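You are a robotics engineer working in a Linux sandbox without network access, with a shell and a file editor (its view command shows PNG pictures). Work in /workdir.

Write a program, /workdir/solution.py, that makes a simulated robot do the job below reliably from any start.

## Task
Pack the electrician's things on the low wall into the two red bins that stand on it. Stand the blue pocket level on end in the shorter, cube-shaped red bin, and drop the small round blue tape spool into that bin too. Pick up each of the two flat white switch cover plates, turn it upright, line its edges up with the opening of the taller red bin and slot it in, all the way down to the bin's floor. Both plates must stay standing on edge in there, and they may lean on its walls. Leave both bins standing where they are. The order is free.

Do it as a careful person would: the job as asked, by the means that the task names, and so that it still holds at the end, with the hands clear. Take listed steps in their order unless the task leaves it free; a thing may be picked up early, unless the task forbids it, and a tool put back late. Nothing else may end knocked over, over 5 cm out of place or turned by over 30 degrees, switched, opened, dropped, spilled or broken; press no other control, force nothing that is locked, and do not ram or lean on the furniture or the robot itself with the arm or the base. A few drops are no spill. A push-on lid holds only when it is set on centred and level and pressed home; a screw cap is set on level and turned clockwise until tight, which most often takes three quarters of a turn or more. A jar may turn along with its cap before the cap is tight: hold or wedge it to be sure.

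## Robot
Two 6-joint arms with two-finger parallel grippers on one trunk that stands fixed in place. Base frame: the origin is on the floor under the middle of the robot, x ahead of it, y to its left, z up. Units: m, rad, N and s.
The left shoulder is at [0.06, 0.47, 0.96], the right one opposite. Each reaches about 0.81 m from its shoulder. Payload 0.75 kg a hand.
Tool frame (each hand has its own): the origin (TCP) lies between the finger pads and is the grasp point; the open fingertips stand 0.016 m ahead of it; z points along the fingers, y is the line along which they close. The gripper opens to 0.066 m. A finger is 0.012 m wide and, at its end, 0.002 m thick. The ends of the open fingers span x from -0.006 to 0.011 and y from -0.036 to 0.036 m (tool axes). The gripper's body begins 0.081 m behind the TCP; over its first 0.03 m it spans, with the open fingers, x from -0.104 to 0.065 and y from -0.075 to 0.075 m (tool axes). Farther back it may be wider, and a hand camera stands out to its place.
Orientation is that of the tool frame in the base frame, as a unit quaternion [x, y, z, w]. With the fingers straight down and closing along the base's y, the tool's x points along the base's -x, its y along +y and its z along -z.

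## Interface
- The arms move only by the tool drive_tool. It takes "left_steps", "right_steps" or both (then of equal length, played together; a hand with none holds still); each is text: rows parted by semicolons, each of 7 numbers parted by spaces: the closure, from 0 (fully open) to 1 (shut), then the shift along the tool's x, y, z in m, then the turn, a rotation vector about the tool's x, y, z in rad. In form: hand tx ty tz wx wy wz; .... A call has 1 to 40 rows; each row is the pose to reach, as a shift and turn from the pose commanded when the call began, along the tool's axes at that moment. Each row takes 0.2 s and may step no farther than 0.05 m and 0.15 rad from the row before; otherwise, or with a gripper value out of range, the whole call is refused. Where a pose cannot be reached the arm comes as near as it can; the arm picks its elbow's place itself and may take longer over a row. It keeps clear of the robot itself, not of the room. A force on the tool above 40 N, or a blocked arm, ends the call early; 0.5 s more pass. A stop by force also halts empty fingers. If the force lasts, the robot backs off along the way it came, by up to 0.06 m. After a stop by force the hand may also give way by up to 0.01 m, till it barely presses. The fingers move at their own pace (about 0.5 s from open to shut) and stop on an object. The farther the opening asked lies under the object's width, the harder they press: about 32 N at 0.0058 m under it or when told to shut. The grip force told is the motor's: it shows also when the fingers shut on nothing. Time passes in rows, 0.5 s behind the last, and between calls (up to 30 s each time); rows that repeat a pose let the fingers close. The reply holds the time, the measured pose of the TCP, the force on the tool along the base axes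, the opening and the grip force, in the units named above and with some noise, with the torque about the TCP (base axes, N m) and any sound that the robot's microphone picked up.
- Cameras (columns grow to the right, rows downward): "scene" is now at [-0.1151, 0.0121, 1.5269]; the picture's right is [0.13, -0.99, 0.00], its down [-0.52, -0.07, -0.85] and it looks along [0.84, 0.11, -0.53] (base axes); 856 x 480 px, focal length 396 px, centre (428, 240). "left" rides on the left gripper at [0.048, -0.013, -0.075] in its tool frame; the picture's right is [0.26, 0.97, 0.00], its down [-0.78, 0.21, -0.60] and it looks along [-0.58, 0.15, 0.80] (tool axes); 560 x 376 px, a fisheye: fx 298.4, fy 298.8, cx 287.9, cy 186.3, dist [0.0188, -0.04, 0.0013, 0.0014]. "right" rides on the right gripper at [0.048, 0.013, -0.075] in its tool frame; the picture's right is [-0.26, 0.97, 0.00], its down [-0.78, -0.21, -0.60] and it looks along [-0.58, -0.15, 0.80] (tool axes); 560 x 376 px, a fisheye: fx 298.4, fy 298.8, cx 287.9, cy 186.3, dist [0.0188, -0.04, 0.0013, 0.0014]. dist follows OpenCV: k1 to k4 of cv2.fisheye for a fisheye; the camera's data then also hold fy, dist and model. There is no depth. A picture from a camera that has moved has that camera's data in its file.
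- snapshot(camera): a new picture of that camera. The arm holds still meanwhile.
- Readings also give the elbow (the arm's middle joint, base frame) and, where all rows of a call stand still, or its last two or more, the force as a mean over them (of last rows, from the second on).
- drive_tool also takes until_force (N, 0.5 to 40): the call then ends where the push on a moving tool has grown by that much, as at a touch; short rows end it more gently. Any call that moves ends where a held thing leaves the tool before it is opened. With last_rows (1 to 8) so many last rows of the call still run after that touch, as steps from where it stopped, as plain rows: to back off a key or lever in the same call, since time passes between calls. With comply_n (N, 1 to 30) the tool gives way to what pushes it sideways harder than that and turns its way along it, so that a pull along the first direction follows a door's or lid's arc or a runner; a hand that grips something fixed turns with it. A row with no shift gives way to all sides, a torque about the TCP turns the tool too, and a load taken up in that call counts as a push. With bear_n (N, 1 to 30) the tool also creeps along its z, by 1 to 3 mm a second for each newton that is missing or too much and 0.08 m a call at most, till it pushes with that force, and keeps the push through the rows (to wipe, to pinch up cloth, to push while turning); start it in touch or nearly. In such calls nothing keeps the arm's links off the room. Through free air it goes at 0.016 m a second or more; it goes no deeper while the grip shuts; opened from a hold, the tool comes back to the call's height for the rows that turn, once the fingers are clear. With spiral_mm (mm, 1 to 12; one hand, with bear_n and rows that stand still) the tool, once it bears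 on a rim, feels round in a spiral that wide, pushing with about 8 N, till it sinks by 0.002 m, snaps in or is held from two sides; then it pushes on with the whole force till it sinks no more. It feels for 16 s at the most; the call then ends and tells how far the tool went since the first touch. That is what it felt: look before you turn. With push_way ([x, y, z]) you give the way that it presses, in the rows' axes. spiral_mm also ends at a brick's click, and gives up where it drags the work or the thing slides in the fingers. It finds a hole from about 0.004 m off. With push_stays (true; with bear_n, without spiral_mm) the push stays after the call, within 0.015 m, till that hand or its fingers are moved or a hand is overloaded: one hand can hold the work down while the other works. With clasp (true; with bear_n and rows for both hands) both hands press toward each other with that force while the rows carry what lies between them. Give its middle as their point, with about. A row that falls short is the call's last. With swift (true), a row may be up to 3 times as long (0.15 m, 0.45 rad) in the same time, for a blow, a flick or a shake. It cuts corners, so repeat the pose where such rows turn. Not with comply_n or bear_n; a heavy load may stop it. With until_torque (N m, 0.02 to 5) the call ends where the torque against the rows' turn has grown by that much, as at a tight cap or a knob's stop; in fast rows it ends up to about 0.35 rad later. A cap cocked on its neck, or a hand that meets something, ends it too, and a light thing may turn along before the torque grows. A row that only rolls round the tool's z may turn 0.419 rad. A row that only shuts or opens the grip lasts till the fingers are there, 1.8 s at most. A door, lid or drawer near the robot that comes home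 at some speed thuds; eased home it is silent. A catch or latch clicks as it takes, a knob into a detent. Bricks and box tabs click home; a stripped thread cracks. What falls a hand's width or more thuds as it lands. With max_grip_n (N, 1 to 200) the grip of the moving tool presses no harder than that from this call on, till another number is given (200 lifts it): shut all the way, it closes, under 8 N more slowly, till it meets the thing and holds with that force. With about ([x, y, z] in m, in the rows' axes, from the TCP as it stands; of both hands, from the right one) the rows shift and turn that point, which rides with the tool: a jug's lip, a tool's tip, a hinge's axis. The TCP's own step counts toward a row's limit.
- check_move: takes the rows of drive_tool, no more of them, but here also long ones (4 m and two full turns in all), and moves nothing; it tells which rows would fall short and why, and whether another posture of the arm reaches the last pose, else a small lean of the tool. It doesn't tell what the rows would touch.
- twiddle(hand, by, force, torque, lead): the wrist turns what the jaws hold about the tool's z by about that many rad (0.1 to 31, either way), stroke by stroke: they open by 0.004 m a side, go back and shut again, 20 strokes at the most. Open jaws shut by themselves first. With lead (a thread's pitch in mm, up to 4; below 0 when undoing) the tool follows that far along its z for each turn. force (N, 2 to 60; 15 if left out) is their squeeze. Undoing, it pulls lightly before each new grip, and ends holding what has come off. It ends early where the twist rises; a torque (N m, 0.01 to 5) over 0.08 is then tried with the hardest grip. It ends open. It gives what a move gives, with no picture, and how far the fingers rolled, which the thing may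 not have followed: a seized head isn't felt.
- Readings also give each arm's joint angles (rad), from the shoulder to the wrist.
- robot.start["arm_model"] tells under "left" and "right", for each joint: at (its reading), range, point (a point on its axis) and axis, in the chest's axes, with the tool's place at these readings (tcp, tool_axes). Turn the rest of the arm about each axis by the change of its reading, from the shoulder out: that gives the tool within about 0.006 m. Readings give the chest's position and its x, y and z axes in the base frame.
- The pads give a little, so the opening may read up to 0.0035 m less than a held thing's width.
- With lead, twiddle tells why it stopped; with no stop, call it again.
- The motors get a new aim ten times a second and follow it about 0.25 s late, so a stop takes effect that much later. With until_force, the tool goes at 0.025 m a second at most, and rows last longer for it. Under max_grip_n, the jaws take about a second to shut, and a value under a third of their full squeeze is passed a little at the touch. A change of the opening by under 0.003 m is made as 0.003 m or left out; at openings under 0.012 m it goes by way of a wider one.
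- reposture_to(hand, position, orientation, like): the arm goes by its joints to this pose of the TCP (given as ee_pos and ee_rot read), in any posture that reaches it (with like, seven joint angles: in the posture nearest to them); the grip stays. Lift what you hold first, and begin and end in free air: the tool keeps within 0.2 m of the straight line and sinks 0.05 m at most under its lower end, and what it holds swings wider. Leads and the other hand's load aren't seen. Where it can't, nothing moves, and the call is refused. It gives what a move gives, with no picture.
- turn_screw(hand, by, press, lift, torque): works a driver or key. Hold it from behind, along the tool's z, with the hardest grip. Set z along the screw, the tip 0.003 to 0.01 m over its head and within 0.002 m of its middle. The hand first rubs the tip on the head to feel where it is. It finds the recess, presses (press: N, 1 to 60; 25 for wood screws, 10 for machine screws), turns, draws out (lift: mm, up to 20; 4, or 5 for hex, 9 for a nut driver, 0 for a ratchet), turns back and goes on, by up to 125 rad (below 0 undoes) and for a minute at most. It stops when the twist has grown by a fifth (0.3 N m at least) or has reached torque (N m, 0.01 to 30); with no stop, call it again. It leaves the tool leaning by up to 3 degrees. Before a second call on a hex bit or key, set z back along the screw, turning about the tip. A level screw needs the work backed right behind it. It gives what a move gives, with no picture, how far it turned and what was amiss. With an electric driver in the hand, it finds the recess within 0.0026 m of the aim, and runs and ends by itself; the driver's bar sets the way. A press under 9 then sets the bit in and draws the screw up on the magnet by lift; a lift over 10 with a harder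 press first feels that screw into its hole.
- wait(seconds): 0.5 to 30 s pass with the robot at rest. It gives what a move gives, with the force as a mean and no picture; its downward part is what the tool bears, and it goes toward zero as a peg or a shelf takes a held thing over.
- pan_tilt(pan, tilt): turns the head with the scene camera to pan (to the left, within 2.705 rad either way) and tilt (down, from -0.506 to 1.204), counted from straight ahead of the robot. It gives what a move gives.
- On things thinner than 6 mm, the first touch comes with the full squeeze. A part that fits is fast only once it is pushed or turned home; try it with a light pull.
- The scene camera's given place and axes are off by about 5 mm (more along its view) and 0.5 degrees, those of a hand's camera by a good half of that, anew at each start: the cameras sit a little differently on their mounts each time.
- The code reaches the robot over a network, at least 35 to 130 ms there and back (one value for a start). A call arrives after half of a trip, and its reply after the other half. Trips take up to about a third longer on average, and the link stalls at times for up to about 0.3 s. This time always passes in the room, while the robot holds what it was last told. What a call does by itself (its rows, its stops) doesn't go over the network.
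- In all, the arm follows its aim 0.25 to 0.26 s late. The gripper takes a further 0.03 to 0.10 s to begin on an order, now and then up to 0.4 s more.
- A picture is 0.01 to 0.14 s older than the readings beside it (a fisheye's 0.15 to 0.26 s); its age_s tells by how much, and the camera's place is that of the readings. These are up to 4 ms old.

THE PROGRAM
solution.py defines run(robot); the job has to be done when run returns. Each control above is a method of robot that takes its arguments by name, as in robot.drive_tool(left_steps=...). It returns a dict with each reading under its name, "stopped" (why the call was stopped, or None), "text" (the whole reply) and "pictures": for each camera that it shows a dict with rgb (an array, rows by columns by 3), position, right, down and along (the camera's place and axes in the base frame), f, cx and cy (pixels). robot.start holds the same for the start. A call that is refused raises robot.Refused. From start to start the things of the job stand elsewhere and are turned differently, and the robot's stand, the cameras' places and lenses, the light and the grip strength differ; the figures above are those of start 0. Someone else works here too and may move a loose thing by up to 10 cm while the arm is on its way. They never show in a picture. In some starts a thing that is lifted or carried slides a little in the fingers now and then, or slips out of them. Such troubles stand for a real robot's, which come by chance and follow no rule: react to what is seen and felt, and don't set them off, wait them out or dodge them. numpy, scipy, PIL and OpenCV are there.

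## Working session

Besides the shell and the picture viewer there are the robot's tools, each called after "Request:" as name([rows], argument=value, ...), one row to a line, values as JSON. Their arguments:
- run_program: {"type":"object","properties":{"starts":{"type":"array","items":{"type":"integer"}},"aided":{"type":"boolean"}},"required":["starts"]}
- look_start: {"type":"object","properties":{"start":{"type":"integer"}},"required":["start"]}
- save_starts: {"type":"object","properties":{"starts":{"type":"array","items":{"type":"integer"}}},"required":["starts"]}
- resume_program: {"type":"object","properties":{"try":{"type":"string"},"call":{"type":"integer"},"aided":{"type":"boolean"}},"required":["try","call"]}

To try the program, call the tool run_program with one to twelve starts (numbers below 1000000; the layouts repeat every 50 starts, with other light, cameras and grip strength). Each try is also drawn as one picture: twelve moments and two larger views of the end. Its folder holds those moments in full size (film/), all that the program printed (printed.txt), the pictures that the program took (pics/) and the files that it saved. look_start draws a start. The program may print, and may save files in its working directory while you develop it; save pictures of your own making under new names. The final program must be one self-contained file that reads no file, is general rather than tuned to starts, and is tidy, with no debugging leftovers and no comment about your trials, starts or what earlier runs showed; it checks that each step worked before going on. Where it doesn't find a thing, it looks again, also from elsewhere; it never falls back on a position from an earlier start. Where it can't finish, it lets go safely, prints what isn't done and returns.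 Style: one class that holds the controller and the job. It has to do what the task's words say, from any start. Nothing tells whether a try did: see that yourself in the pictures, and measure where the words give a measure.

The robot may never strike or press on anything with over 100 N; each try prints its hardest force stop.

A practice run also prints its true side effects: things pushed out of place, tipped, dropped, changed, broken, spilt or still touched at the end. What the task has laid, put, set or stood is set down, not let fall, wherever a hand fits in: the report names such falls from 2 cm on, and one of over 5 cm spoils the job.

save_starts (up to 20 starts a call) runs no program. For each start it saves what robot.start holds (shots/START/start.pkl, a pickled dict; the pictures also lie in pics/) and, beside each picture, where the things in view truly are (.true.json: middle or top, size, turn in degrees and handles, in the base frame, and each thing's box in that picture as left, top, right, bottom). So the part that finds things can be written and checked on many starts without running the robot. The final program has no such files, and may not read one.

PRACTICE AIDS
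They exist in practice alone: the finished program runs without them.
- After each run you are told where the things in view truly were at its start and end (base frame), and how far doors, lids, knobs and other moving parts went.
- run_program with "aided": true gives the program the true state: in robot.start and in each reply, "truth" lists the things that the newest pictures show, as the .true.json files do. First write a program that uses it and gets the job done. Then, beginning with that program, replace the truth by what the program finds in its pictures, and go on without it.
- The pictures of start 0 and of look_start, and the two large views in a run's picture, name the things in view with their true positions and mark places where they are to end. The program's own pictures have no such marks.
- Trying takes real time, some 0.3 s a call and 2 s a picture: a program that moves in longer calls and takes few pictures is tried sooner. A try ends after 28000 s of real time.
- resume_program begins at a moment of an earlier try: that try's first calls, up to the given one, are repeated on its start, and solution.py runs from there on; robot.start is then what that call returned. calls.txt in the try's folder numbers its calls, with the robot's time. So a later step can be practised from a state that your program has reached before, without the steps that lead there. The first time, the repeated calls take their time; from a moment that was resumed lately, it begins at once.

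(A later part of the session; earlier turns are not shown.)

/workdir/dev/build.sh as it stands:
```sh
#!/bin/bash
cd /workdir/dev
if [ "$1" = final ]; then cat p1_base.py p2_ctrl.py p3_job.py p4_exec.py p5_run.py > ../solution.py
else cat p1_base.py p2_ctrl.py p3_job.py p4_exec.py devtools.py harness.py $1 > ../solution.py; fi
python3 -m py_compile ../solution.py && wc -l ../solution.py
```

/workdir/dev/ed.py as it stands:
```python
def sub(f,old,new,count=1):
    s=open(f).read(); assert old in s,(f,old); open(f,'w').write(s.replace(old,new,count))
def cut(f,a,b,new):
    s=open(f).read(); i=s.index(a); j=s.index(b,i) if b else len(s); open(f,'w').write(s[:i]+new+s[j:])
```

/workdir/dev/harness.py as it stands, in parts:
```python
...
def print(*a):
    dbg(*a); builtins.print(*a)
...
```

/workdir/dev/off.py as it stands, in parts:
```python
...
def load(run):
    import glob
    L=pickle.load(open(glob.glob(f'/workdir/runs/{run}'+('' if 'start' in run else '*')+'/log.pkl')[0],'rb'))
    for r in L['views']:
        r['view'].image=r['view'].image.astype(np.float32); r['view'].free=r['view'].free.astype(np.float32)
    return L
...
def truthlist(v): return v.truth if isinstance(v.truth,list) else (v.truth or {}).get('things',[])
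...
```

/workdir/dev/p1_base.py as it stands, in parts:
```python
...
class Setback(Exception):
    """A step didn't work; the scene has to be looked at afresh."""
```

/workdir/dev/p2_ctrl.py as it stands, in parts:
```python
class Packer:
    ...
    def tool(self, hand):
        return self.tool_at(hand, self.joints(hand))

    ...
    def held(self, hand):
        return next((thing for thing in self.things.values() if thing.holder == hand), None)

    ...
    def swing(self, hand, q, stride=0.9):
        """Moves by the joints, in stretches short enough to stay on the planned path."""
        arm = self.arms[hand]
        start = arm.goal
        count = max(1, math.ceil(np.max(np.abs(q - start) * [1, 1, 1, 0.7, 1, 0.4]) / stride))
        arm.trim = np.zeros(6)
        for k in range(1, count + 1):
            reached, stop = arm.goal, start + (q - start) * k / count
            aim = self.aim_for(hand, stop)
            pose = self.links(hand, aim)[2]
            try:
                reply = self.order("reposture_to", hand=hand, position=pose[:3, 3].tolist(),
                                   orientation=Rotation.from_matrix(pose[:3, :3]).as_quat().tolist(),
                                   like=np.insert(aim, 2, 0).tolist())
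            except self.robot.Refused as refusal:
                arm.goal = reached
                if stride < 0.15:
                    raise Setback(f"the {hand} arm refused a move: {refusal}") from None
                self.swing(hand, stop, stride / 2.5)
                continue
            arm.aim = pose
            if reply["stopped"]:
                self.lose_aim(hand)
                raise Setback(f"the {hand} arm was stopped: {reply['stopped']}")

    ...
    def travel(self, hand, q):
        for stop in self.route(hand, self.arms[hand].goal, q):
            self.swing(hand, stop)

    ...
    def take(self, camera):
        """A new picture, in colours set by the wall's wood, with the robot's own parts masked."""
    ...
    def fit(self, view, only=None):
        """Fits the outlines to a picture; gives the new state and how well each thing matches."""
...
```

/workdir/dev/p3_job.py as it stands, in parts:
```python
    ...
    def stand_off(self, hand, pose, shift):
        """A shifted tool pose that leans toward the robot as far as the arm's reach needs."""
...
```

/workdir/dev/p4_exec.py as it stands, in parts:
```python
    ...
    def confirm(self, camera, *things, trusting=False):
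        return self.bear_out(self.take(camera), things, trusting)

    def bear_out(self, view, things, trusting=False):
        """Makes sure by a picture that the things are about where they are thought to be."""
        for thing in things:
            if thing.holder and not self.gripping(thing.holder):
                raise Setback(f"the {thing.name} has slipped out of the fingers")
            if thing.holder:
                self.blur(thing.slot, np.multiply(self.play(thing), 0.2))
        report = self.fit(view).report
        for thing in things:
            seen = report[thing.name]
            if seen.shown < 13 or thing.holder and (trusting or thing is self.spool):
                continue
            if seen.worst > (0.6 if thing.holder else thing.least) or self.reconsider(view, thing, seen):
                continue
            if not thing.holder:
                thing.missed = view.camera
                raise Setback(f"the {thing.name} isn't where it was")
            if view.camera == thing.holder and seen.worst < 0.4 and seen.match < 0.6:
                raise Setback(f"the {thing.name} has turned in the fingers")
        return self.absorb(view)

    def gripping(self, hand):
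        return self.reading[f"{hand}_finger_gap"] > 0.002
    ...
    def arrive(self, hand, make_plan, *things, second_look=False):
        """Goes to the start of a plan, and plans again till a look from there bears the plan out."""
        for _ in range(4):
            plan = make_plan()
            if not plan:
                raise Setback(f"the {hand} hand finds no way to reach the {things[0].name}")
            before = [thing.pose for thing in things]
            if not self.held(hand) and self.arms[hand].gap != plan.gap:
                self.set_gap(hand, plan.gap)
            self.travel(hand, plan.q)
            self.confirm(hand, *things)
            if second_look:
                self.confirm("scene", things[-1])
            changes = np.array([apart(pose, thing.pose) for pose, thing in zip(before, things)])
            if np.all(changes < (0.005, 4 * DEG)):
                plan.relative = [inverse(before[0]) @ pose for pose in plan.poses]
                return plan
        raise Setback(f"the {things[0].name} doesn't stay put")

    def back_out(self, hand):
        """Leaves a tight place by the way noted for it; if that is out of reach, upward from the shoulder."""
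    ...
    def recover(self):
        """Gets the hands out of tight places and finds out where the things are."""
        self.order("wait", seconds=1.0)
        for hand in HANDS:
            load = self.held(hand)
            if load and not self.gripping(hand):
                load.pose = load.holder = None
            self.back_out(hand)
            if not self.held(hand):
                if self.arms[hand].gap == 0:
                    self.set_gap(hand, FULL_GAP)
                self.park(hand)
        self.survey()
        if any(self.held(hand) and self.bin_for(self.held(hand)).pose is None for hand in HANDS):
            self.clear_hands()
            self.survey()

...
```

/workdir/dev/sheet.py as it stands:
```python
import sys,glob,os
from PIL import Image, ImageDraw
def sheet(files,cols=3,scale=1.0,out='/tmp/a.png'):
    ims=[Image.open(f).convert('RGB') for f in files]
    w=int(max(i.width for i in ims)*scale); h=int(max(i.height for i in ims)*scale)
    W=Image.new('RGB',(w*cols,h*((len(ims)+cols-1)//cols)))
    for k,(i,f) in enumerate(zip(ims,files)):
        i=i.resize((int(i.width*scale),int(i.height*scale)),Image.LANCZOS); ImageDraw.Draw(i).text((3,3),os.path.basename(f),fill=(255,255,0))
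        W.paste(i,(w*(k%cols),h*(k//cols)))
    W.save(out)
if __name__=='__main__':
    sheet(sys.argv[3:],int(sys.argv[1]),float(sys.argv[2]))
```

```bash
cd /workdir/dev; R=../runs/026_start77; python sheet.py 2 1.0 $R/v43_right.jpg $R/pics/213_right.png $R/v45_scene.jpg $R/v56_right.jpg; cat off.py
```

```text
import pickle,sys,json,copy
exec(open('/workdir/dev/p1_base.py').read()+open('/workdir/dev/p2_ctrl.py').read()+open('/workdir/dev/p3_job.py').read()+open('/workdir/dev/p4_exec.py').read()+open('/workdir/dev/devtools.py').read())
np.set_printoptions(precision=2,suppress=True,linewidth=200)
class Fake:
    Refused=Exception
    def __init__(s,st): s.start=st
def load(run):
    import glob
    L=pickle.load(open(glob.glob(f'/workdir/runs/{run}'+('' if 'start' in run else '*')+'/log.pkl')[0],'rb'))
    for r in L['views']:
        r['view'].image=r['view'].image.astype(np.float32); r['view'].free=r['view'].free.astype(np.float32)
    return L
def restore(L,r):
    P=Packer(Fake(L['start'])); P.reading=r['reading']; P.state=r['state'].copy(); P.covariance=r['cov'].copy()
    for k,(p,h) in r['things'].items(): P.things[k].pose=p; P.things[k].holder=h
    return P
def truthlist(v): return v.truth if isinstance(v.truth,list) else (v.truth or {}).get('things',[])
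def at(run,n):
    L=run if isinstance(run,dict) else load(run); r=[r for r in L['views'] if r['n']==n][0]; P=restore(L,r); v=r['view']; P.angles=v.joints
    for k,x in r.get('extra',{}).items(): P.things[k].packed=x['packed']; P.things[k].inside=x['inside']; P.things[k].stand=x['stand']
    for h in HANDS: P.arms[h].goal=v.joints[h]
    P.fence_off()
    return P,v
```

View /tmp/a.png

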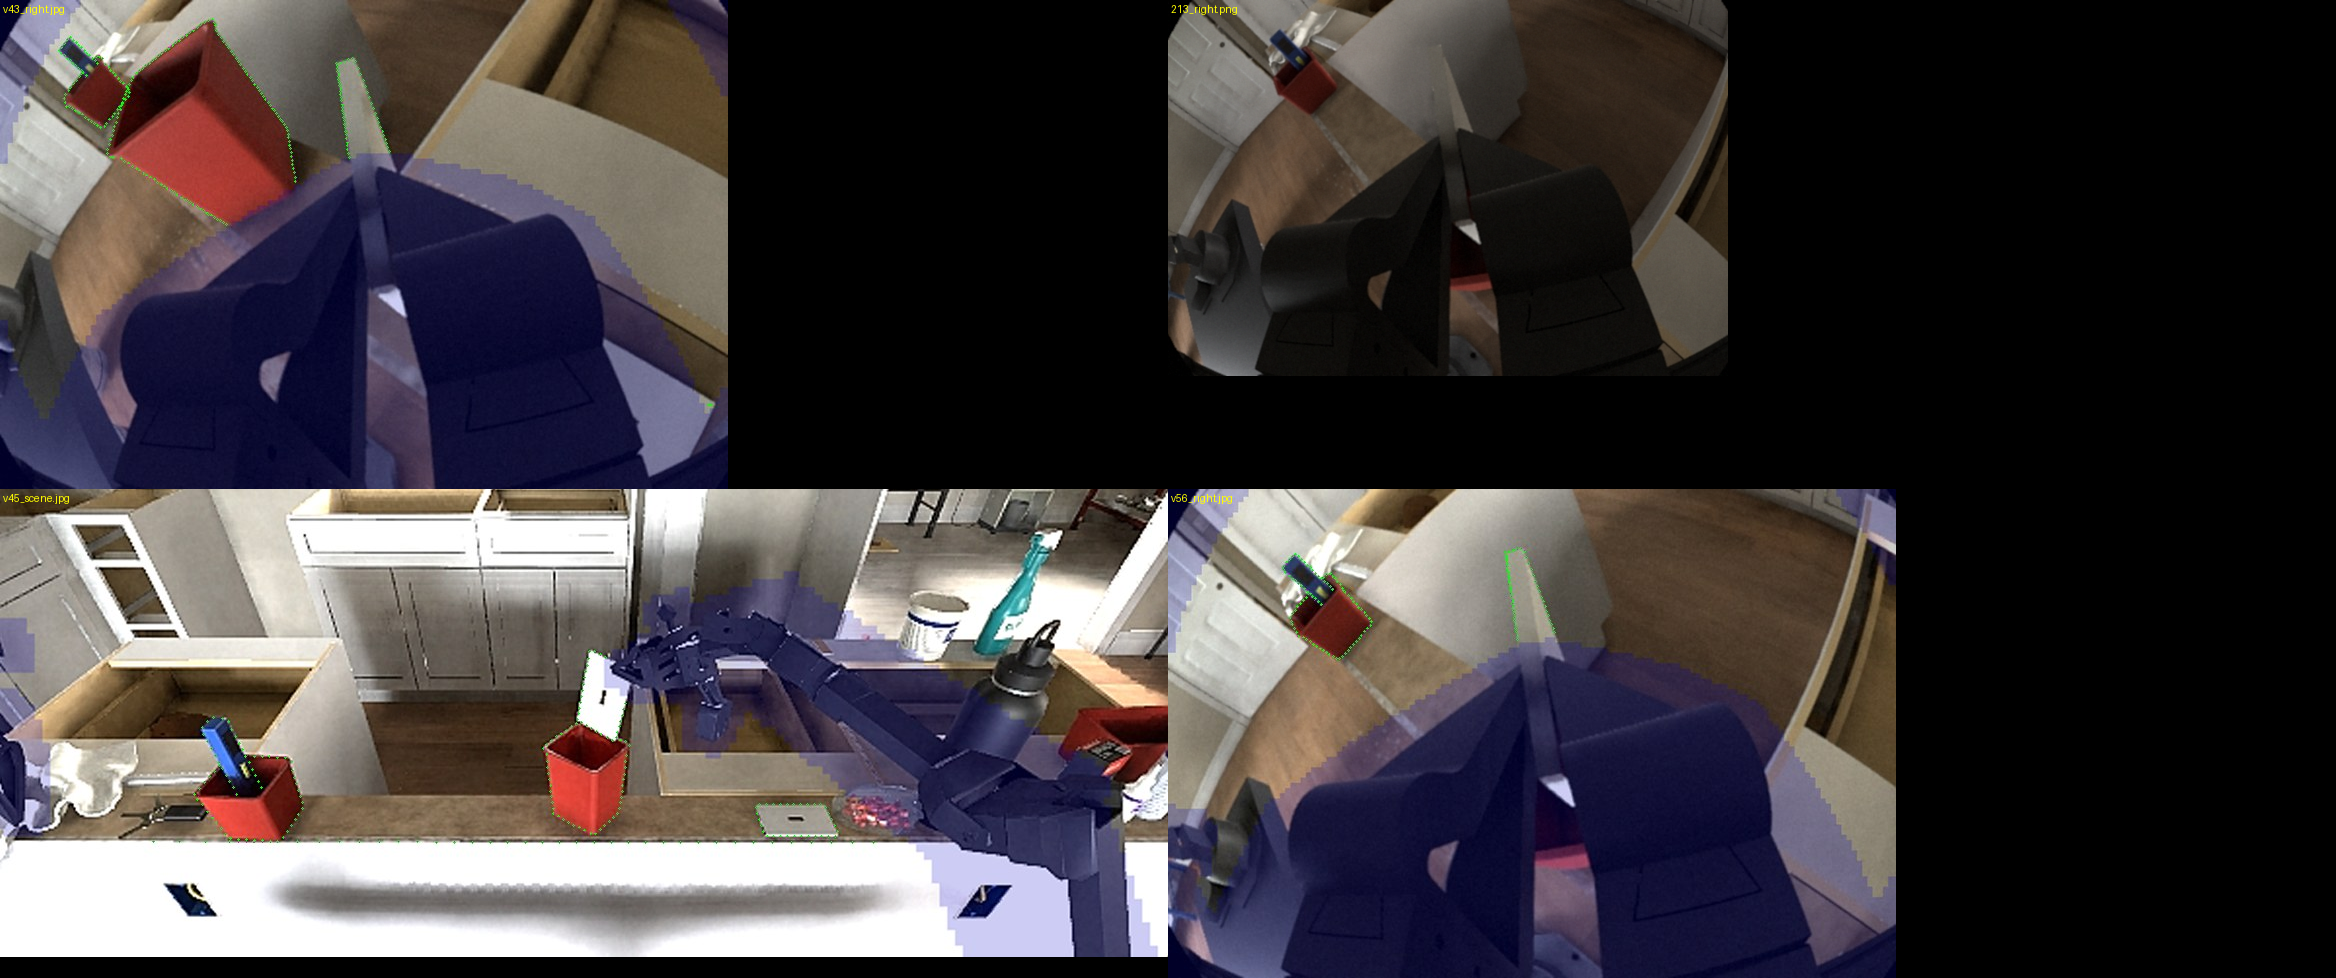

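```bash
cd /workdir/dev; cat t37.py; cat harness.py; cat x4.py; cat > t45.py <<'E'
import sys
from off import *
for run in sys.argv[1:]:
    L=load(run); last={}
    for r in L['views']:
        for t in truthlist(r['view']):
            nm=t.get('name') or t.get('thing'); p=np.array(t.get('middle') or t.get('top'))
            if 'level' in nm and r['n']<12:
                if nm not in last or np.linalg.norm(p-last[nm])>0.003: print(run,r['n'],r['view'].camera,nm,np.round(p,3))
                last[nm]=p
E
python t45.py 026_start77 026_start53 026_start68
```

```text
exec(open('off.py').read())
# tall bin truth over views
for run in sys.argv[1:]:
    L=load(run); last=None
    for r in L['views']:
        for k in truthlist(r['view']):
            if k['name']=='tall parts bin' and 'centre' in k:
                c=np.round(k['centre'],3)
                if last is None or np.abs(c-last).max()>.0015: print(run,'v',r['n'],r['view'].camera,c*1e3,k.get('yaw')); last=c

VERBOSE=False
import builtins
_LOG=open('debug.txt','w')
def dbg(*a):
    builtins.print(*a,file=_LOG); _LOG.flush()
def print(*a):
    dbg(*a); builtins.print(*a)
class Dev(Packer):
    def __init__(s,robot):
        super().__init__(robot); s.log=[]; s.n=0; s.calls=0; s.truth=None; s.t0=time.time(); s.views=[]
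    def order(s,control,**a):
        try: r=super().order(control,**a)
        except s.robot.Refused as e:
            s.calls+=1; dbg('   REFUSED',s.calls,control,str(e)[:200]); raise
        s.calls+=1
        if 'truth' in r and control=='snapshot': s.truth=r['truth']
        if control!='snapshot':
            s.log.append(dict(n=s.calls,control=control,args=a,reply={k:v for k,v in r.items() if k not in('pictures','truth')},
              goal={h:s.arms[h].goal.copy() for h in HANDS},ways={h:s.arms[h].ways.copy() for h in HANDS},trim={h:s.arms[h].trim.copy() for h in HANDS},held={h:bool(s.held(h)) for h in HANDS}))
            if r.get('stopped'): dbg('   STOP',s.calls,r['stopped'])
            if 'sound' in r.get('text','').lower() or 'thud' in r.get('text',''): dbg('   SOUND',s.calls,[l for l in r['text'].split('\n') if 'sound' in l.lower() or 'thud' in l])
        return r
    def take(s,camera):
        v=super().take(camera); s.n+=1; v.n=s.n; v.truth=s.truth
        s.views.append(dict(n=s.n,view=Record(**{**v.__dict__,'image':v.image.astype(np.float16),'free':v.free.astype(np.float16)}),state=s.state.copy(),cov=s.covariance.copy(),things={k:(None if t.pose is None else t.pose.copy(),t.holder) for k,t in s.things.items()},
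            extra={k:dict(packed=t.packed,inside=t.inside,stand=t.stand) for k,t in s.things.items()},reading={k:v for k,v in s.reading.items() if k not in('pictures','truth')}))
        return v
    def fit(s,view,only=None):
        r=super().fit(view,only); s.last=r; return r
    def absorb(s,view):
        super().absorb(view); r=s.last
        cv2.imwrite('v%02d_%s.jpg'%(view.n,view.camera),overlay(s,view,r.report,1.3),[1,88])
        cmp={n:(d,y) for n,d,y,k,t in compare(s,s.true(view))}
        dbg(' v%02d c%d %s sur %.0f'%(view.n,s.calls,view.camera,r.surprise),' '.join('%s %.2f/%d%s;'%(n[:4],q.worst,q.shown,' (%.0f,%.0f,%.0f,%.0f°)'%(*cmp[n][0],cmp[n][1]) if n in cmp else '') for n,q in r.report.items() if q.shown>3))
        return view
    def true(s,view):
        return view.truth if isinstance(view.truth,list) else (view.truth or {}).get('things',[]) if view.truth else []
    def peer(s,h,vessel):
        r=super().peer(h,vessel)
        tr=[k for k in s.true(r.view) if 'centre' in k and k['name'] in TRUE_NAME.values() and np.linalg.norm(k['centre'][:2]-vessel.pose[:2,3])<.06]
        dbg('   TRUTH v%d'%r.view.n,[(k['name'][:8],tuple(float(x) for x in np.round(k['centre'],3)),k.get('yaw')) for k in tr])
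        s.inside=r
        return r
    def find_slotted(s,inside,plate):
        super().find_slotted(inside,plate); T=plate.inside
        tr=[carried(inverse(s.tall.pose),np.array(k['centre'])-np.array(b['centre'])+s.tall.pose[:3,3]) for k in s.true(inside.view) if 'plate' in k['name'] and k['centre'][2]>.9 for b in s.true(inside.view) if b['name']=='tall parts bin' and 'centre' in b]
        dbg('   SLOTTED',plate.name,'planned',np.round(np.array(plate.stand)*[1/DEG,1e3,1/DEG]),'est',np.round(T[:3,3]*1e3),'lean %.0f'%(slant_of(T)/DEG),'true',*[np.round(t*1e3) for t in tr])
    def choose(s,v,t,poses,spread):
        r=super().choose(v,t,poses,spread)
        if t.holder and len(poses)>20: dbg('   SHOWN v%d %.2f/%.2f/%d'%(v.n,r.match,r.worst,r.shown))
        if t.packed: dbg('   LEVEL of %d match %.2f worst %.2f shown %d lean %.0f'%(len(poses),r.match,r.worst,r.shown,math.acos(min(1,abs(r.pose[2,0])))/DEG))
        return r
    def pack_spool(s):
        s.inside=None
        try: super().pack_spool()
        finally:
            if s.inside: dbg('   SPOOL blue %.3f'%np.mean(s.inside.free&(tinge("blue",cv2.blur(s.inside.rgb,(3,3)))>0)))
    def follow(s,h,poses,speed=.08):
        super().follow(h,poses,speed)
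        if VERBOSE: s.err(h,'c%d'%s.calls)
    def reconsider(s,v,t,m):
        p=t.pose; r=super().reconsider(v,t,m)
        dbg('   RECONSIDER v%d'%v.n,t.name,'%.2f/%.2f/%d'%(m.match,m.worst,m.shown),r,'moved %.0f mm %.0f°'%(apart(p,t.pose)[0]*1e3,apart(p,t.pose)[1]/DEG))
        return r
    def route(s,h,a,b):
        r=super().route(h,a,b)
        if s.held(h): dbg('   ROUTE',[tuple(int(x) for x in carried(s.tool_at(h,q),s.held(h).pose[:3,3])*1e3) for q in [a]+r])
        return r
    def distrust(s,h):
        dbg('   DISTRUST',h); super().distrust(h)
    def release(s,h,g):
        s.err(h,'release'); return super().release(h,g)
    def set_gap(s,h,g,**o):
        super().set_gap(h,g,**o); dbg('   c%d gap %.3f -> %.4f'%(s.calls,g,s.reading[h+'_finger_gap']))
    def arrive(s,h,mk,*th,**o):
        def m():
            t=time.time(); p=mk(); dbg('  PLAN',th[0].name,'%.1fs'%(time.time()-t),p and ('cl %.4f'%p.clearance,np.round(p.q,2),getattr(p,'choice',''),'hold %.0f'%(heading_of(p.hold[:3,2])/DEG) if hasattr(p,'stand') else '')); return p
        return super().arrive(h,m,*th,**o)
    def err(s,h,tag=''):
        a=s.tool(h); b=s.tool_at(h,s.arms[h].goal)
        dbg('   %s %s at %s err %s %.1f° F %s gap %.4f'%(tag,h,np.round(a[:3,3],4),np.round((a-b)[:3,3]*1e3,1),apart(a,b)[1]/DEG,s.reading[h+'_contact_force'],s.reading[h+'_finger_gap']))
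    def dump(s):
        pickle.dump(dict(log=s.log,views=s.views,start={k:v for k,v in s.robot.start.items() if k not in('pictures','truth')}),open('log.pkl','wb'))
        print('calls',s.calls,'pictures',s.n,'real %.0f s'%(time.time()-s.t0),'sim',s.reading['time_s'])
        dbg('offsets',np.round(s.state[18:30]/DEG,1))

def run(robot):
    P=Dev(robot)
    try: experiment(P)
    except Exception: print(traceback.format_exc())
    P.dump()
def experiment(P): P.work()Traceback (most recent call last):
    return bound(*args, **kwds)
TypeError: unsupported operand type(s) for *: 'NoneType' and 'float'

During handling of the above exception, another exception occurred:

Traceback (most recent call last):
  File "/workdir/dev/t45.py", line 9, in <module>
    if nm not in last or np.linalg.norm(p-last[nm])>0.003: print(run,r['n'],r['view'].camera,nm,np.round(p,3))
                                                                                                ~~~~~~~~^^^^^
TypeError: unsupported operand type(s) for *: 'NoneType' and 'float'
```

```bash
cd /workdir/dev; cat > t45.py <<'E'
exec(open('off.py').read())
for run in sys.argv[1:]:
    L=load(run); last={}
    for r in L['views']:
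        for k in truthlist(r['view']):
            if 'centre' in k and 'level' in k['name'] and r['n']<11:
                c=np.round(k['centre'],3); nm=k['name']
                if nm not in last or np.abs(c-last[nm]).max()>.003: print(run,'v',r['n'],r['view'].camera,nm,c*1e3,k.get('yaw')); last[nm]=c
E
python t45.py 026_start77 026_start53 026_start68
cp -r p?_*.py bak/
python - <<'E'
from ed import *
sub('p2_ctrl.py','''        """Moves by the joints, in stretches short enough to stay on the planned path."""
        arm = self.arms[hand]
        start = arm.goal
        count = max(1, math.ceil(np.max(np.abs(q - start) * [1, 1, 1, 0.7, 1, 0.4]) / stride))
        arm.trim = np.zeros(6)
        for k in range(1, count + 1):
''','''        """Moves by the joints, in stretches short enough to stay on the planned path.

        A shoulder that turns back has its friction taken up first, or the tool would dip as it sets off.
        """
        arm = self.arms[hand]
        start = arm.goal
        count = max(1, math.ceil(np.max(np.abs(q - start) * [1, 1, 1, 0.7, 1, 0.4]) / stride))
        arm.trim = np.zeros(6)
        turns_back = arm.ways[1] > 0 and q[1] < start[1] - 0.03
        if turns_back:
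            arm.ways[1] = -1
        for k in range(0 if turns_back else 1, count + 1):
''')
sub('p4_exec.py','''            if view.camera == thing.holder and seen.worst < 0.4 and seen.match < 0.6:
                raise Setback(f"the {thing.name} has turned in the fingers")
''','''            if view.camera == thing.holder and seen.worst < 0.4 and seen.match < 0.6:
                seen = self.fit(self.take("scene")).report[thing.name]
                if seen.worst < 0.6 or seen.shown < 13:
                    raise Setback(f"the {thing.name} has turned in the fingers")
''')
sub('p4_exec.py','''            self.travel(hand, plan.q)
            self.confirm(hand, *things)
''','''            self.travel(hand, plan.q)
            self.arms[hand].way_out = [self.stand_off(hand, plan.poses[0], Z * 0.025)]
            self.confirm(hand, *things)
''')
E
grep -n "way_out" p4_exec.py
```

```text
026_start77 v 1 left pocket level [535. 306. 883.] -83.0
026_start77 v 6 left pocket level [593. 277. 883.] -84.0
026_start53 v 1 left pocket level [576. 231. 883.] 65.0
026_start53 v 6 left pocket level [569. 260. 883.] 63.0
026_start68 v 1 left pocket level [545. 228. 883.] -75.0
026_start68 v 7 left pocket level [567. 185. 883.] -76.0
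167:            self.arms[hand].way_out = [self.stand_off(hand, plan.poses[0], Z * 0.025)]
180:        if arm.way_out and not self.trace(hand, subdivided([self.tool_at(hand, arm.goal), *arm.way_out], 0.016, 0.1), arm.goal):
181:            arm.way_out = [self.tool_at(hand, arm.goal - [0, lift, 0, 0, 0, 0]) for lift in (0.04, 0.08, 0.12)]
182:        while arm.way_out:
183:            self.follow(hand, arm.way_out[:1], 0.06)
184:            del arm.way_out[0]
191:        self.arms[hand].way_out, thing.touched = plan.poses[-2::-1], True
207:        self.arms[hand].way_out = []
231:            arm.way_out.insert(0, self.tool_at(hand, arm.goal))
270:        self.arms[hand].way_out = plan.poses[-1:]
293:            self.arms[hand].way_out = [self.stand_off(hand, self.tool(hand), -0.06 * self.tool(hand)[:3, 2])]
363:        self.arms[hand].way_out = plan.poses[:1]
370:        self.arms[hand].way_out = [self.stand_off(hand, plan.finish @ grip, Z * 0.044)]
426:            self.arms[hand].way_out = [above, self.stand_off(hand, above, Z * 0.01 - 0.04 * self.toward(hand, above))]
```

```bash
cd /workdir/dev; python - <<'E'
from ed import *
sub('p4_exec.py','''            self.arms[hand].way_out = [self.stand_off(hand, plan.poses[0], Z * 0.025)]
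''','')
sub('p4_exec.py','''                load.pose = load.holder = None
            self.back_out(hand)
''','''                load.pose = load.holder = None
            if self.held(hand) and not self.arms[hand].way_out:
                self.arms[hand].way_out = [self.stand_off(hand, self.tool(hand), Z * 0.02)]
            self.back_out(hand)
''')
E
./build.sh x4.py; cat p1_base.py
```

```text
2047 ../solution.py
"""Packs the level, the tape spool and both cover plates into the two red bins.

One Kalman filter holds the places of the things together with the errors of the cameras'
mounts and of the arms' joints. It is fed by fitting the things' outlines to the pictures.
Every grasp and path is chosen by a search over a model of the hands and the things.
"""
import itertools
import math
from contextlib import suppress
from functools import lru_cache, partial
from types import SimpleNamespace as Record

import cv2
import numpy as np
from scipy.ndimage import gaussian_filter1d
from scipy.spatial import ConvexHull
from scipy.spatial.transform import Rotation

HANDS = ("left", "right")
DEG = math.pi / 180
X, Y, Z = np.eye(3)
WALL_TOP, WALL_WIDTH = 0.872, 0.116
BIN_FLOOR, BIN_WALL = 0.004, 0.003
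FULL_GAP = 0.066
FINGERTIP = np.array([0.003, 0.0, 0.016])
CAMERA = np.array([0.048, 0.0, -0.075])
HEAD_TURNS = ((0, 0.75), (0.35, 0.85), (-0.35, 0.85), (0, 0.6))
JOINT_ERRORS = np.array([1, 1, 1.3, 3, 2.5, 3]) * DEG
WOOD = np.array([100.0, 82.0, 63.0])


# ---------------------------------------------------------------- rigid motions

def frame(position=(0, 0, 0), turn=(0, 0, 0)):
    """A pose from a position and a rotation vector."""
    pose = np.eye(4)
    pose[:3, :3] = cv2.Rodrigues(np.array(turn, float))[0]
    pose[:3, 3] = position
    return pose


def spin(axis, angle):
    return frame(turn=axis * angle)


def turn_of(pose):
    return Rotation.from_matrix(pose[:3, :3]).as_rotvec()


def inverse(pose):
    result = np.eye(4)
    result[:3, :3] = pose[:3, :3].T
    result[:3, 3] = -pose[:3, 3] @ pose[:3, :3]
    return result


def carried(pose, points):
    return points @ pose[:3, :3].T + pose[:3, 3]


def between(a, b, share):
    step = inverse(a) @ b
    return a @ frame(step[:3, 3] * share, turn_of(step) * share)


def apart(a, b):
    """Distance and angle between two poses."""
    cosine = (np.sum(a[:3, :3] * b[:3, :3]) - 1) / 2
    return np.linalg.norm(a[:3, 3] - b[:3, 3]), math.acos(max(-1.0, min(1.0, cosine)))


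def subdivided(poses, step, turn):
    """The poses with others put between them, at most step and turn apart."""
    path = [poses[0]]
    for a, b in zip(poses, poses[1:]):
        distance, angle = apart(a, b)
        count = max(1, math.ceil(max(distance / step, angle / turn)))
        path += [between(a, b, k / count) for k in range(1, count)] + [b]
    return path


def pointing(heading, tilt, roll=0.0):
    """Fingers tilted from straight down toward a heading; with no roll the camera is below."""
    return spin(Z, heading) @ spin(Y, math.pi - tilt) @ spin(Z, roll)


def hanging(heading):
    """A thing's long axis straight down, with its width toward a heading."""
    return spin(Z, heading - math.pi / 2) @ spin(Y, math.pi / 2)


def heading_of(vector):
    return math.atan2(vector[1], vector[0])


def slant_of(pose):
    """How far a thing's long axis is from upright."""
    return math.acos(min(1.0, abs(pose[2, 0])))


def other_hand(hand):
    return HANDS[hand == "left"]


def wrapped(angle, period=2 * math.pi):
    return (angle + period / 2) % period - period / 2


def unit(vectors):
    return vectors / (np.linalg.norm(vectors, axis=-1, keepdims=True) + 1e-12)


# ---------------------------------------------------------------- solids

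def box(low, high):
    return np.array(list(itertools.product(*zip(low, high))), float)


def ring(length, width, radius, z, steps=4):
    """Points round a rectangle with rounded corners."""
    points = []
    for k, (sx, sy) in enumerate(((1, 1), (-1, 1), (-1, -1), (1, -1))):
        for angle in np.linspace(k, k + 1, steps) * math.pi / 2:
            points.append([sx * (length / 2 - radius) + radius * math.cos(angle),
                           sy * (width / 2 - radius) + radius * math.sin(angle), z])
    return np.array(points)


def solid(corners, spacing=0.007):
    """A convex solid, as its faces' planes and points along its edges."""
    hull = ConvexHull(corners)
    planes = np.unique(hull.equations.round(6), axis=0)
    touches = np.abs(corners @ planes[:, :3].T + planes[:, 3]) < 1e-5
    points = [corners[hull.vertices]]
    for i, j in itertools.combinations(hull.vertices, 2):
        if np.sum(touches[i] & touches[j]) >= 2:
            count = int(np.linalg.norm(corners[i] - corners[j]) / spacing) + 2
            points.append(np.linspace(corners[i], corners[j], count)[1:-1])
    return Record(points=np.vstack(points), planes=planes, counts=[len(planes)])


def joined(solids):
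    return Record(points=np.vstack([s.points for s in solids]),
                  planes=np.vstack([s.planes for s in solids]),
                  counts=[n for s in solids for n in s.counts])


def placed(body, pose):
    normals = body.planes[:, :3] @ pose[:3, :3].T
    planes = np.column_stack([normals, body.planes[:, 3] - normals @ pose[:3, 3]])
    return Record(points=carried(pose, body.points), planes=planes, counts=body.counts)


def firsts(body):
    return np.cumsum([0] + body.counts[:-1])


def clearance(a, b, limit=0.06):
    """About the distance between two bodies, up to limit; below zero where they overlap."""
    least = limit
    for one, other in ((a, b), (b, a)):
        low, high = other.points.min(0) - limit, other.points.max(0) + limit
        near = one.points[np.all((one.points > low) & (one.points < high), axis=1)]
        if len(near):
            heights = other.planes[:, :3] @ near.T + other.planes[:, 3:]
            least = min(least, min(part.max(0).min() for part in np.split(heights, firsts(other)[1:])))
    return least


def room(body, poses, obstacles, needed=-1.0, limit=0.02):
    """The least clearance of a body over some poses; it stops looking once under needed."""
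    least = limit
    for pose in poses:
        least = min(least, clearance(placed(body, pose), obstacles, limit))
        if least <= needed:
            break
    return least


def first_hit(body, origin, rays, swell=0.0):
    """How far each ray runs till it meets the body, grown by swell."""
    height = (body.planes[:, :3] @ origin + body.planes[:, 3] - swell)[:, None]
    slope = body.planes[:, :3] @ rays.T + 1e-12
    run = -height / slope
    enters = np.maximum.reduceat(np.where(slope < 0, run, -np.inf), firsts(body))
    leaves = np.minimum.reduceat(np.where(slope > 0, run, np.inf), firsts(body))
    return np.where((enters < leaves) & (enters > 0), enters, np.inf).min(0)


def bin_model(length, width, height):
    low, high = -height / 2, height / 2
    skins = [np.vstack([ring(length - 0.017, width - 0.017, 0.006, low),
                        ring(length - 0.010, width - 0.010, 0.009, low + 0.0035),
                        ring(length, width, 0.009, high - 0.004)]),
             np.vstack([ring(length + 0.006, width + 0.006, 0.012, z) for z in (high - 0.004, high - 0.001)])]
    half = np.array([length, width]) / 2
    parts = [box([*(0.006 - half), low], [*(half - 0.006), low + BIN_FLOOR])]
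    for axis, side in itertools.product((0, 1), (-1, 1)):
        corners = []
        for z, outer, inner in ((low, -0.005, -0.005 - BIN_WALL), (high, 0.003, -BIN_WALL)):
            for out, along in itertools.product((outer, inner), (-1, 1)):
                corner = [0, 0, z]
                corner[axis] = side * (half[axis] + out)
                corner[1 - axis] = along * (half[1 - axis] + outer - 0.003)
                corners.append(corner)
        parts.append(np.array(corners))
    return Record(size=np.array([length, width, height]), colour="red", skins=skins,
                  hulls=[solid(skin) for skin in skins], body=joined([solid(part) for part in parts]))


def block_model(length, width, height, radius, colour, grips, squeezes=(200,), steps=2):
    """A thing to pack; grips are the least and the most that the opening reads on it, squeezes the grip's forces in turn."""
    skin = np.vstack([ring(length, width, radius, z, steps) for z in (-height / 2, height / 2)])
    return Record(size=np.array([length, width, height]), colour=colour, grips=grips, squeezes=squeezes,
                  skins=[skin], body=solid(skin))


MODELS = {"tall bin": bin_model(0.098, 0.088, 0.135),
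          "cube bin": bin_model(0.100, 0.100, 0.095),
          "level": block_model(0.1695, 0.0315, 0.0215, 0.001, "blue", (0.026, 0.036)),
          "level on its side": block_model(0.1695, 0.0215, 0.0315, 0.001, "blue", (0.016, 0.025)),
          "spool": block_model(0.052, 0.052, 0.013, 0.0259, "blue", (0.036, 0.056), (5, 20), 6),
          "plate": block_model(0.114, 0.070, 0.0055, 0.0005, "pale", (0.002, 0.008))}

# Slices of a finger: z, x from and to, y from and to (counted from half the opening).
FINGER = ((0.016, -0.003, 0.009, 0.000, 0.002), (-0.030, -0.020, 0.020, 0.003, 0.023),
          (-0.050, -0.027, 0.026, 0.004, 0.026), (-0.075, -0.027, 0.026, 0.005, 0.026))
# The corners between which the hand's camera sees a finger's outline.
FINGER_OUTLINE = np.array([[0.0129, 0.0126, -0.008], [0.0079, 0.0025, 0.016], [0.0079, 0.0001, 0.016],
                           [-0.0017, 0.0, 0.016], [-0.0102, 0.0023, -0.008]])


@lru_cache(maxsize=None)
def fingers_model(millimetres):
    return joined([solid(np.array([[x, side * (millimetres / 2000 + y), z]
                                   for z, x0, x1, y0, y1 in FINGER for x in (x0, x1) for y in (y0, y1)]))
                   for side in (-1, 1)])


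@lru_cache(maxsize=None)
def palm_model(hand):
    """The gripper behind its fingers: rail, motor, wrist, the block on its back, the camera."""
    y = -0.013 if hand == "left" else 0.013
    block = np.array([[x, side, z] for side in (-0.026, 0.026)
                      for x, z in ((-0.100, -0.093), (-0.114, -0.122), (-0.075, -0.139), (-0.060, -0.110))])
    return joined([solid(part) for part in (
        box((-0.020, -0.076, -0.100), (0.017, 0.076, -0.074)),
        box((-0.041, -0.020, -0.140), (0.030, 0.020, -0.086)),
        box((-0.045, -0.045, -0.225), (0.045, 0.045, -0.135)), block,
        box((0.015, y - 0.013, -0.095), (0.065, y + 0.013, -0.072)))])


@lru_cache(maxsize=None)
def hand_model(hand, millimetres):
    return joined([fingers_model(millimetres), palm_model(hand)])


WALL = solid(box((0, -1, -WALL_TOP), (WALL_WIDTH, 1, 0)), 0.012)
LINK = solid(box((-0.04, -0.04, -0.03), (0.04, 0.04, 0.32)), 0.03)


# ---------------------------------------------------------------- pictures

def project(lens, camera, points):
    """Pixels of points in the base frame."""
    local = carried(inverse(camera), points)
    if lens.dist is None:
        return local[:, :2] / np.maximum(local[:, 2:], 1e-3) * lens.focal + lens.centre
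    radius = np.hypot(local[:, 0], local[:, 1]) + 1e-12
    angle = np.arctan2(radius, local[:, 2])
    bent = angle * np.polyval([*lens.dist[::-1], 1], np.minimum(angle, 1.4) ** 2)
    return local[:, :2] * (bent / radius)[:, None] * lens.focal + lens.centre


def rays_of(lens, camera, pixels):
    """Directions of pixels in the base frame."""
    flat = (pixels - lens.centre) / lens.focal
    if lens.dist is None:
        return unit(np.column_stack([flat, np.ones(len(flat))])) @ camera[:3, :3].T
    angle = bent = np.hypot(flat[:, 0], flat[:, 1]) + 1e-12
    for _ in range(8):
        angle = bent / np.polyval([*lens.dist[::-1], 1], angle ** 2)
    return np.column_stack([flat * (np.sin(angle) / bent)[:, None], np.cos(angle)]) @ camera[:3, :3].T


def sampled(image, pixels):
    return cv2.remap(image, pixels.astype(np.float32), None, cv2.INTER_LINEAR)


def ramp(value, low, high):
    return np.clip((value - low) / (high - low), 0, 1)


def tinge(colour, rgb):
    """How much of red or blue is left in pixels, also under a sheen."""
    return rgb @ np.array([1, -2, 1] if colour == "red" else [-1, 0, 1], np.float32) / (rgb.sum(-1) + 20)


def likeness(colour, rgb):
    """How much pixels look like a colour, from 0 to 1."""
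    total = rgb.sum(-1) + 20
    if colour == "red":
        return ramp(np.minimum(tinge(colour, rgb), (rgb[..., 0] - rgb[..., 1]) / total), 0.08, 0.18)
    if colour == "blue":
        return ramp((rgb[..., 2] - rgb[..., 0]) / total, 0.07, 0.18)
    return ramp(np.abs(rgb[..., 0] - rgb[..., 2]) / total, 0.115, 0.07) * ramp(total, 170, 320)


def silhouette(eye, corners, focal):
    """Points along the outline of a convex solid, and the outline's direction at each."""
    sights = corners - eye
    along = unit(sights.mean(0))
    across = unit(np.cross(along, [0.3, 0.9, 0.1]))
    flat = sights @ np.array([across, np.cross(along, across)]).T / np.maximum(sights @ along, 1e-3)[:, None]
    rim = corners[cv2.convexHull(flat.astype(np.float32), returnPoints=False)[:, 0]]
    edges = np.roll(rim, -1, 0) - rim
    middles = rim + edges / 2 - eye
    lengths = focal * np.linalg.norm(np.cross(edges, middles), axis=1) / np.sum(middles ** 2, 1) + 1e-6
    ends = np.cumsum(lengths)
    count = int(np.clip(ends[-1] / 3, 24, 160))
    runs = (np.arange(count) + 0.5) * ends[-1] / count
    k = np.searchsorted(ends, runs)
    return rim[k] + edges[k] * (1 - (ends[k] - runs) / lengths[k])[:, None], unit(edges[k])


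def skins_in(view, model):
    """The solids that make up a thing's outline; from the head, only the spool's upper flange shows blue."""
    if model is MODELS["spool"] and view.camera == "scene":
        return [np.maximum(model.skins[0], [-1, -1, model.size[2] / 2 - 0.002])]
    return model.skins


def find_edges(view, pixels, normals, colour, reach):
    """Where, along each outward normal, a patch of that colour ends, how plainly, and if there is light to tell."""
    offsets = np.arange(-reach - 4, reach + 4.01, 0.5)
    line = pixels[:, None] + normals[:, None] * offsets[:, None]
    tangents = (normals[:, ::-1] * [1, -1])[:, None]
    rgb = gaussian_filter1d(sum(sampled(view.image, line + k * tangents) for k in (-1, 0, 1)) / 3, 1.2, axis=1)
    free = sampled(view.free, line) > 0.99
    inside, outside, offsets = rgb[:, 4:-12], rgb[:, 12:-4], offsets[8:-8]
    step = np.linalg.norm(inside - outside, axis=-1) + 1e-6
    brighter = (outside - inside).sum(-1) / ((outside + inside).sum(-1) + 20)
    if colour == "wall":
        score = ramp(brighter, 0.05, 0.3) * ramp(outside.sum(-1), 280, 420)
    elif colour == "dark":
        score = ramp(brighter, 0.03, 0.45)
    elif colour == "pale":
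        score = likeness(colour, inside) * ramp(step / (np.linalg.norm(inside, axis=-1) + 10), 0.04, 0.3)
        score *= np.where(brighter > 0, 0.6, 1)
    else:
        within, without = tinge(colour, inside), tinge(colour, outside)
        faint = ramp(within - without, 0.02, 0.08) * ramp(within, 0.0, 0.04) * ramp(without, 0.14, 0.07)
        score = np.maximum(likeness(colour, inside) - likeness(colour, outside), 0.5 * faint * ramp(step, 6, 16))
    score = score * free[:, 2:-14] * free[:, 14:-2]
    fall, way = -np.gradient(rgb, axis=1), (inside - outside) / step[..., None]
    sharpness = np.clip((fall[:, 8:-8] * way).sum(-1) / step, 0, 0.3)
    best = np.argmax(score * (1 + 2 * sharpness) * np.exp(-0.5 * (offsets / reach) ** 2), axis=1)
    rows, around = np.arange(len(best)), np.arange(-4, 5)
    peak = (fall[rows[:, None], best[:, None] + 8 + around] * way[rows, best][:, None]).sum(-1)
    peak = np.maximum(peak - 0.4 * peak.max(1, keepdims=True), 0) + 1e-9
    lit = inside[:, len(offsets) // 2].sum(-1) > (150 if colour == "pale" else 60)
    lit |= outside[:, len(offsets) // 2].sum(-1) > 150
    return offsets[best] + peak @ around / 2 / peak.sum(1), score[rows, best], lit


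def verdict(agreement, telling, leverage):
    """How well an outline's telling points agree with a picture: all of them, and those that fix the worse axis."""
    match = agreement[telling].mean() if telling.any() else 0.0
    weights = ramp(np.abs(leverage[telling]), 0.15, 0.5)
    return Record(match=match, shown=int(telling.sum()),
                  worst=((agreement[telling] @ weights + 4 * match) / (weights.sum(0) + 4)).min())


def blot_match(likely, outline, reach):
    """Slides an outline over a map; gives the scores of the shifts, and the shifts."""
    corner = np.floor(outline.min(0)).astype(int) - 5
    size = np.ceil(outline.max(0)).astype(int) + 6 - corner
    inside = np.zeros(size[::-1], np.uint8)
    cv2.fillConvexPoly(inside, cv2.convexHull(np.round((outline - corner) * 16).astype(np.int32)), 1, shift=4)
    border = cv2.dilate(inside, np.ones((5, 5), np.uint8)) - inside
    kernel = (inside / inside.sum() - 0.7 * border / border.sum()).astype(np.float32)
    columns, rows = (np.arange(c - reach, c + s + reach) for c, s in zip(corner, size))
    patch = sampled(likely, np.dstack(np.meshgrid(columns, rows)))
    shifts = np.dstack(np.meshgrid(*[np.arange(-reach, reach + 1)] * 2)).reshape(-1, 2)
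    return cv2.matchTemplate(patch, kernel, cv2.TM_CCORR).ravel(), shifts


def best_of(candidates, rate, enough, least):
    """The candidate whose clearance, counted up to enough, most outweighs its cost.

    Candidates are pairs of a cost (in metres of clearance) and a choice. rate gets a choice and
    the clearance that it needs to win; it gives a record with a clearance, or None.
    """
    best = None
    for cost, choice in sorted(candidates, key=lambda pair: pair[0]):
        needed = max(least, best.score + cost) if best else least
        if needed >= enough:
            break
        rated = rate(choice, needed)
        if rated and rated.clearance > needed:
            rated.score = min(rated.clearance, enough) - cost - getattr(rated, "cost", 0)
            if not best or rated.score > best.score:
                best = rated
    return best


def choices(*options):
    """Every combination of options, each a mapping from a value to its cost, as candidates."""
    return [(sum(option[value] for option, value in zip(options, choice)), choice)
            for choice in itertools.product(*options)]


def costs(values, rate, best=0):
    return {value: rate * abs(value - best) for value in values}


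class Setback(Exception):
    """A step didn't work; the scene has to be looked at afresh."""
```

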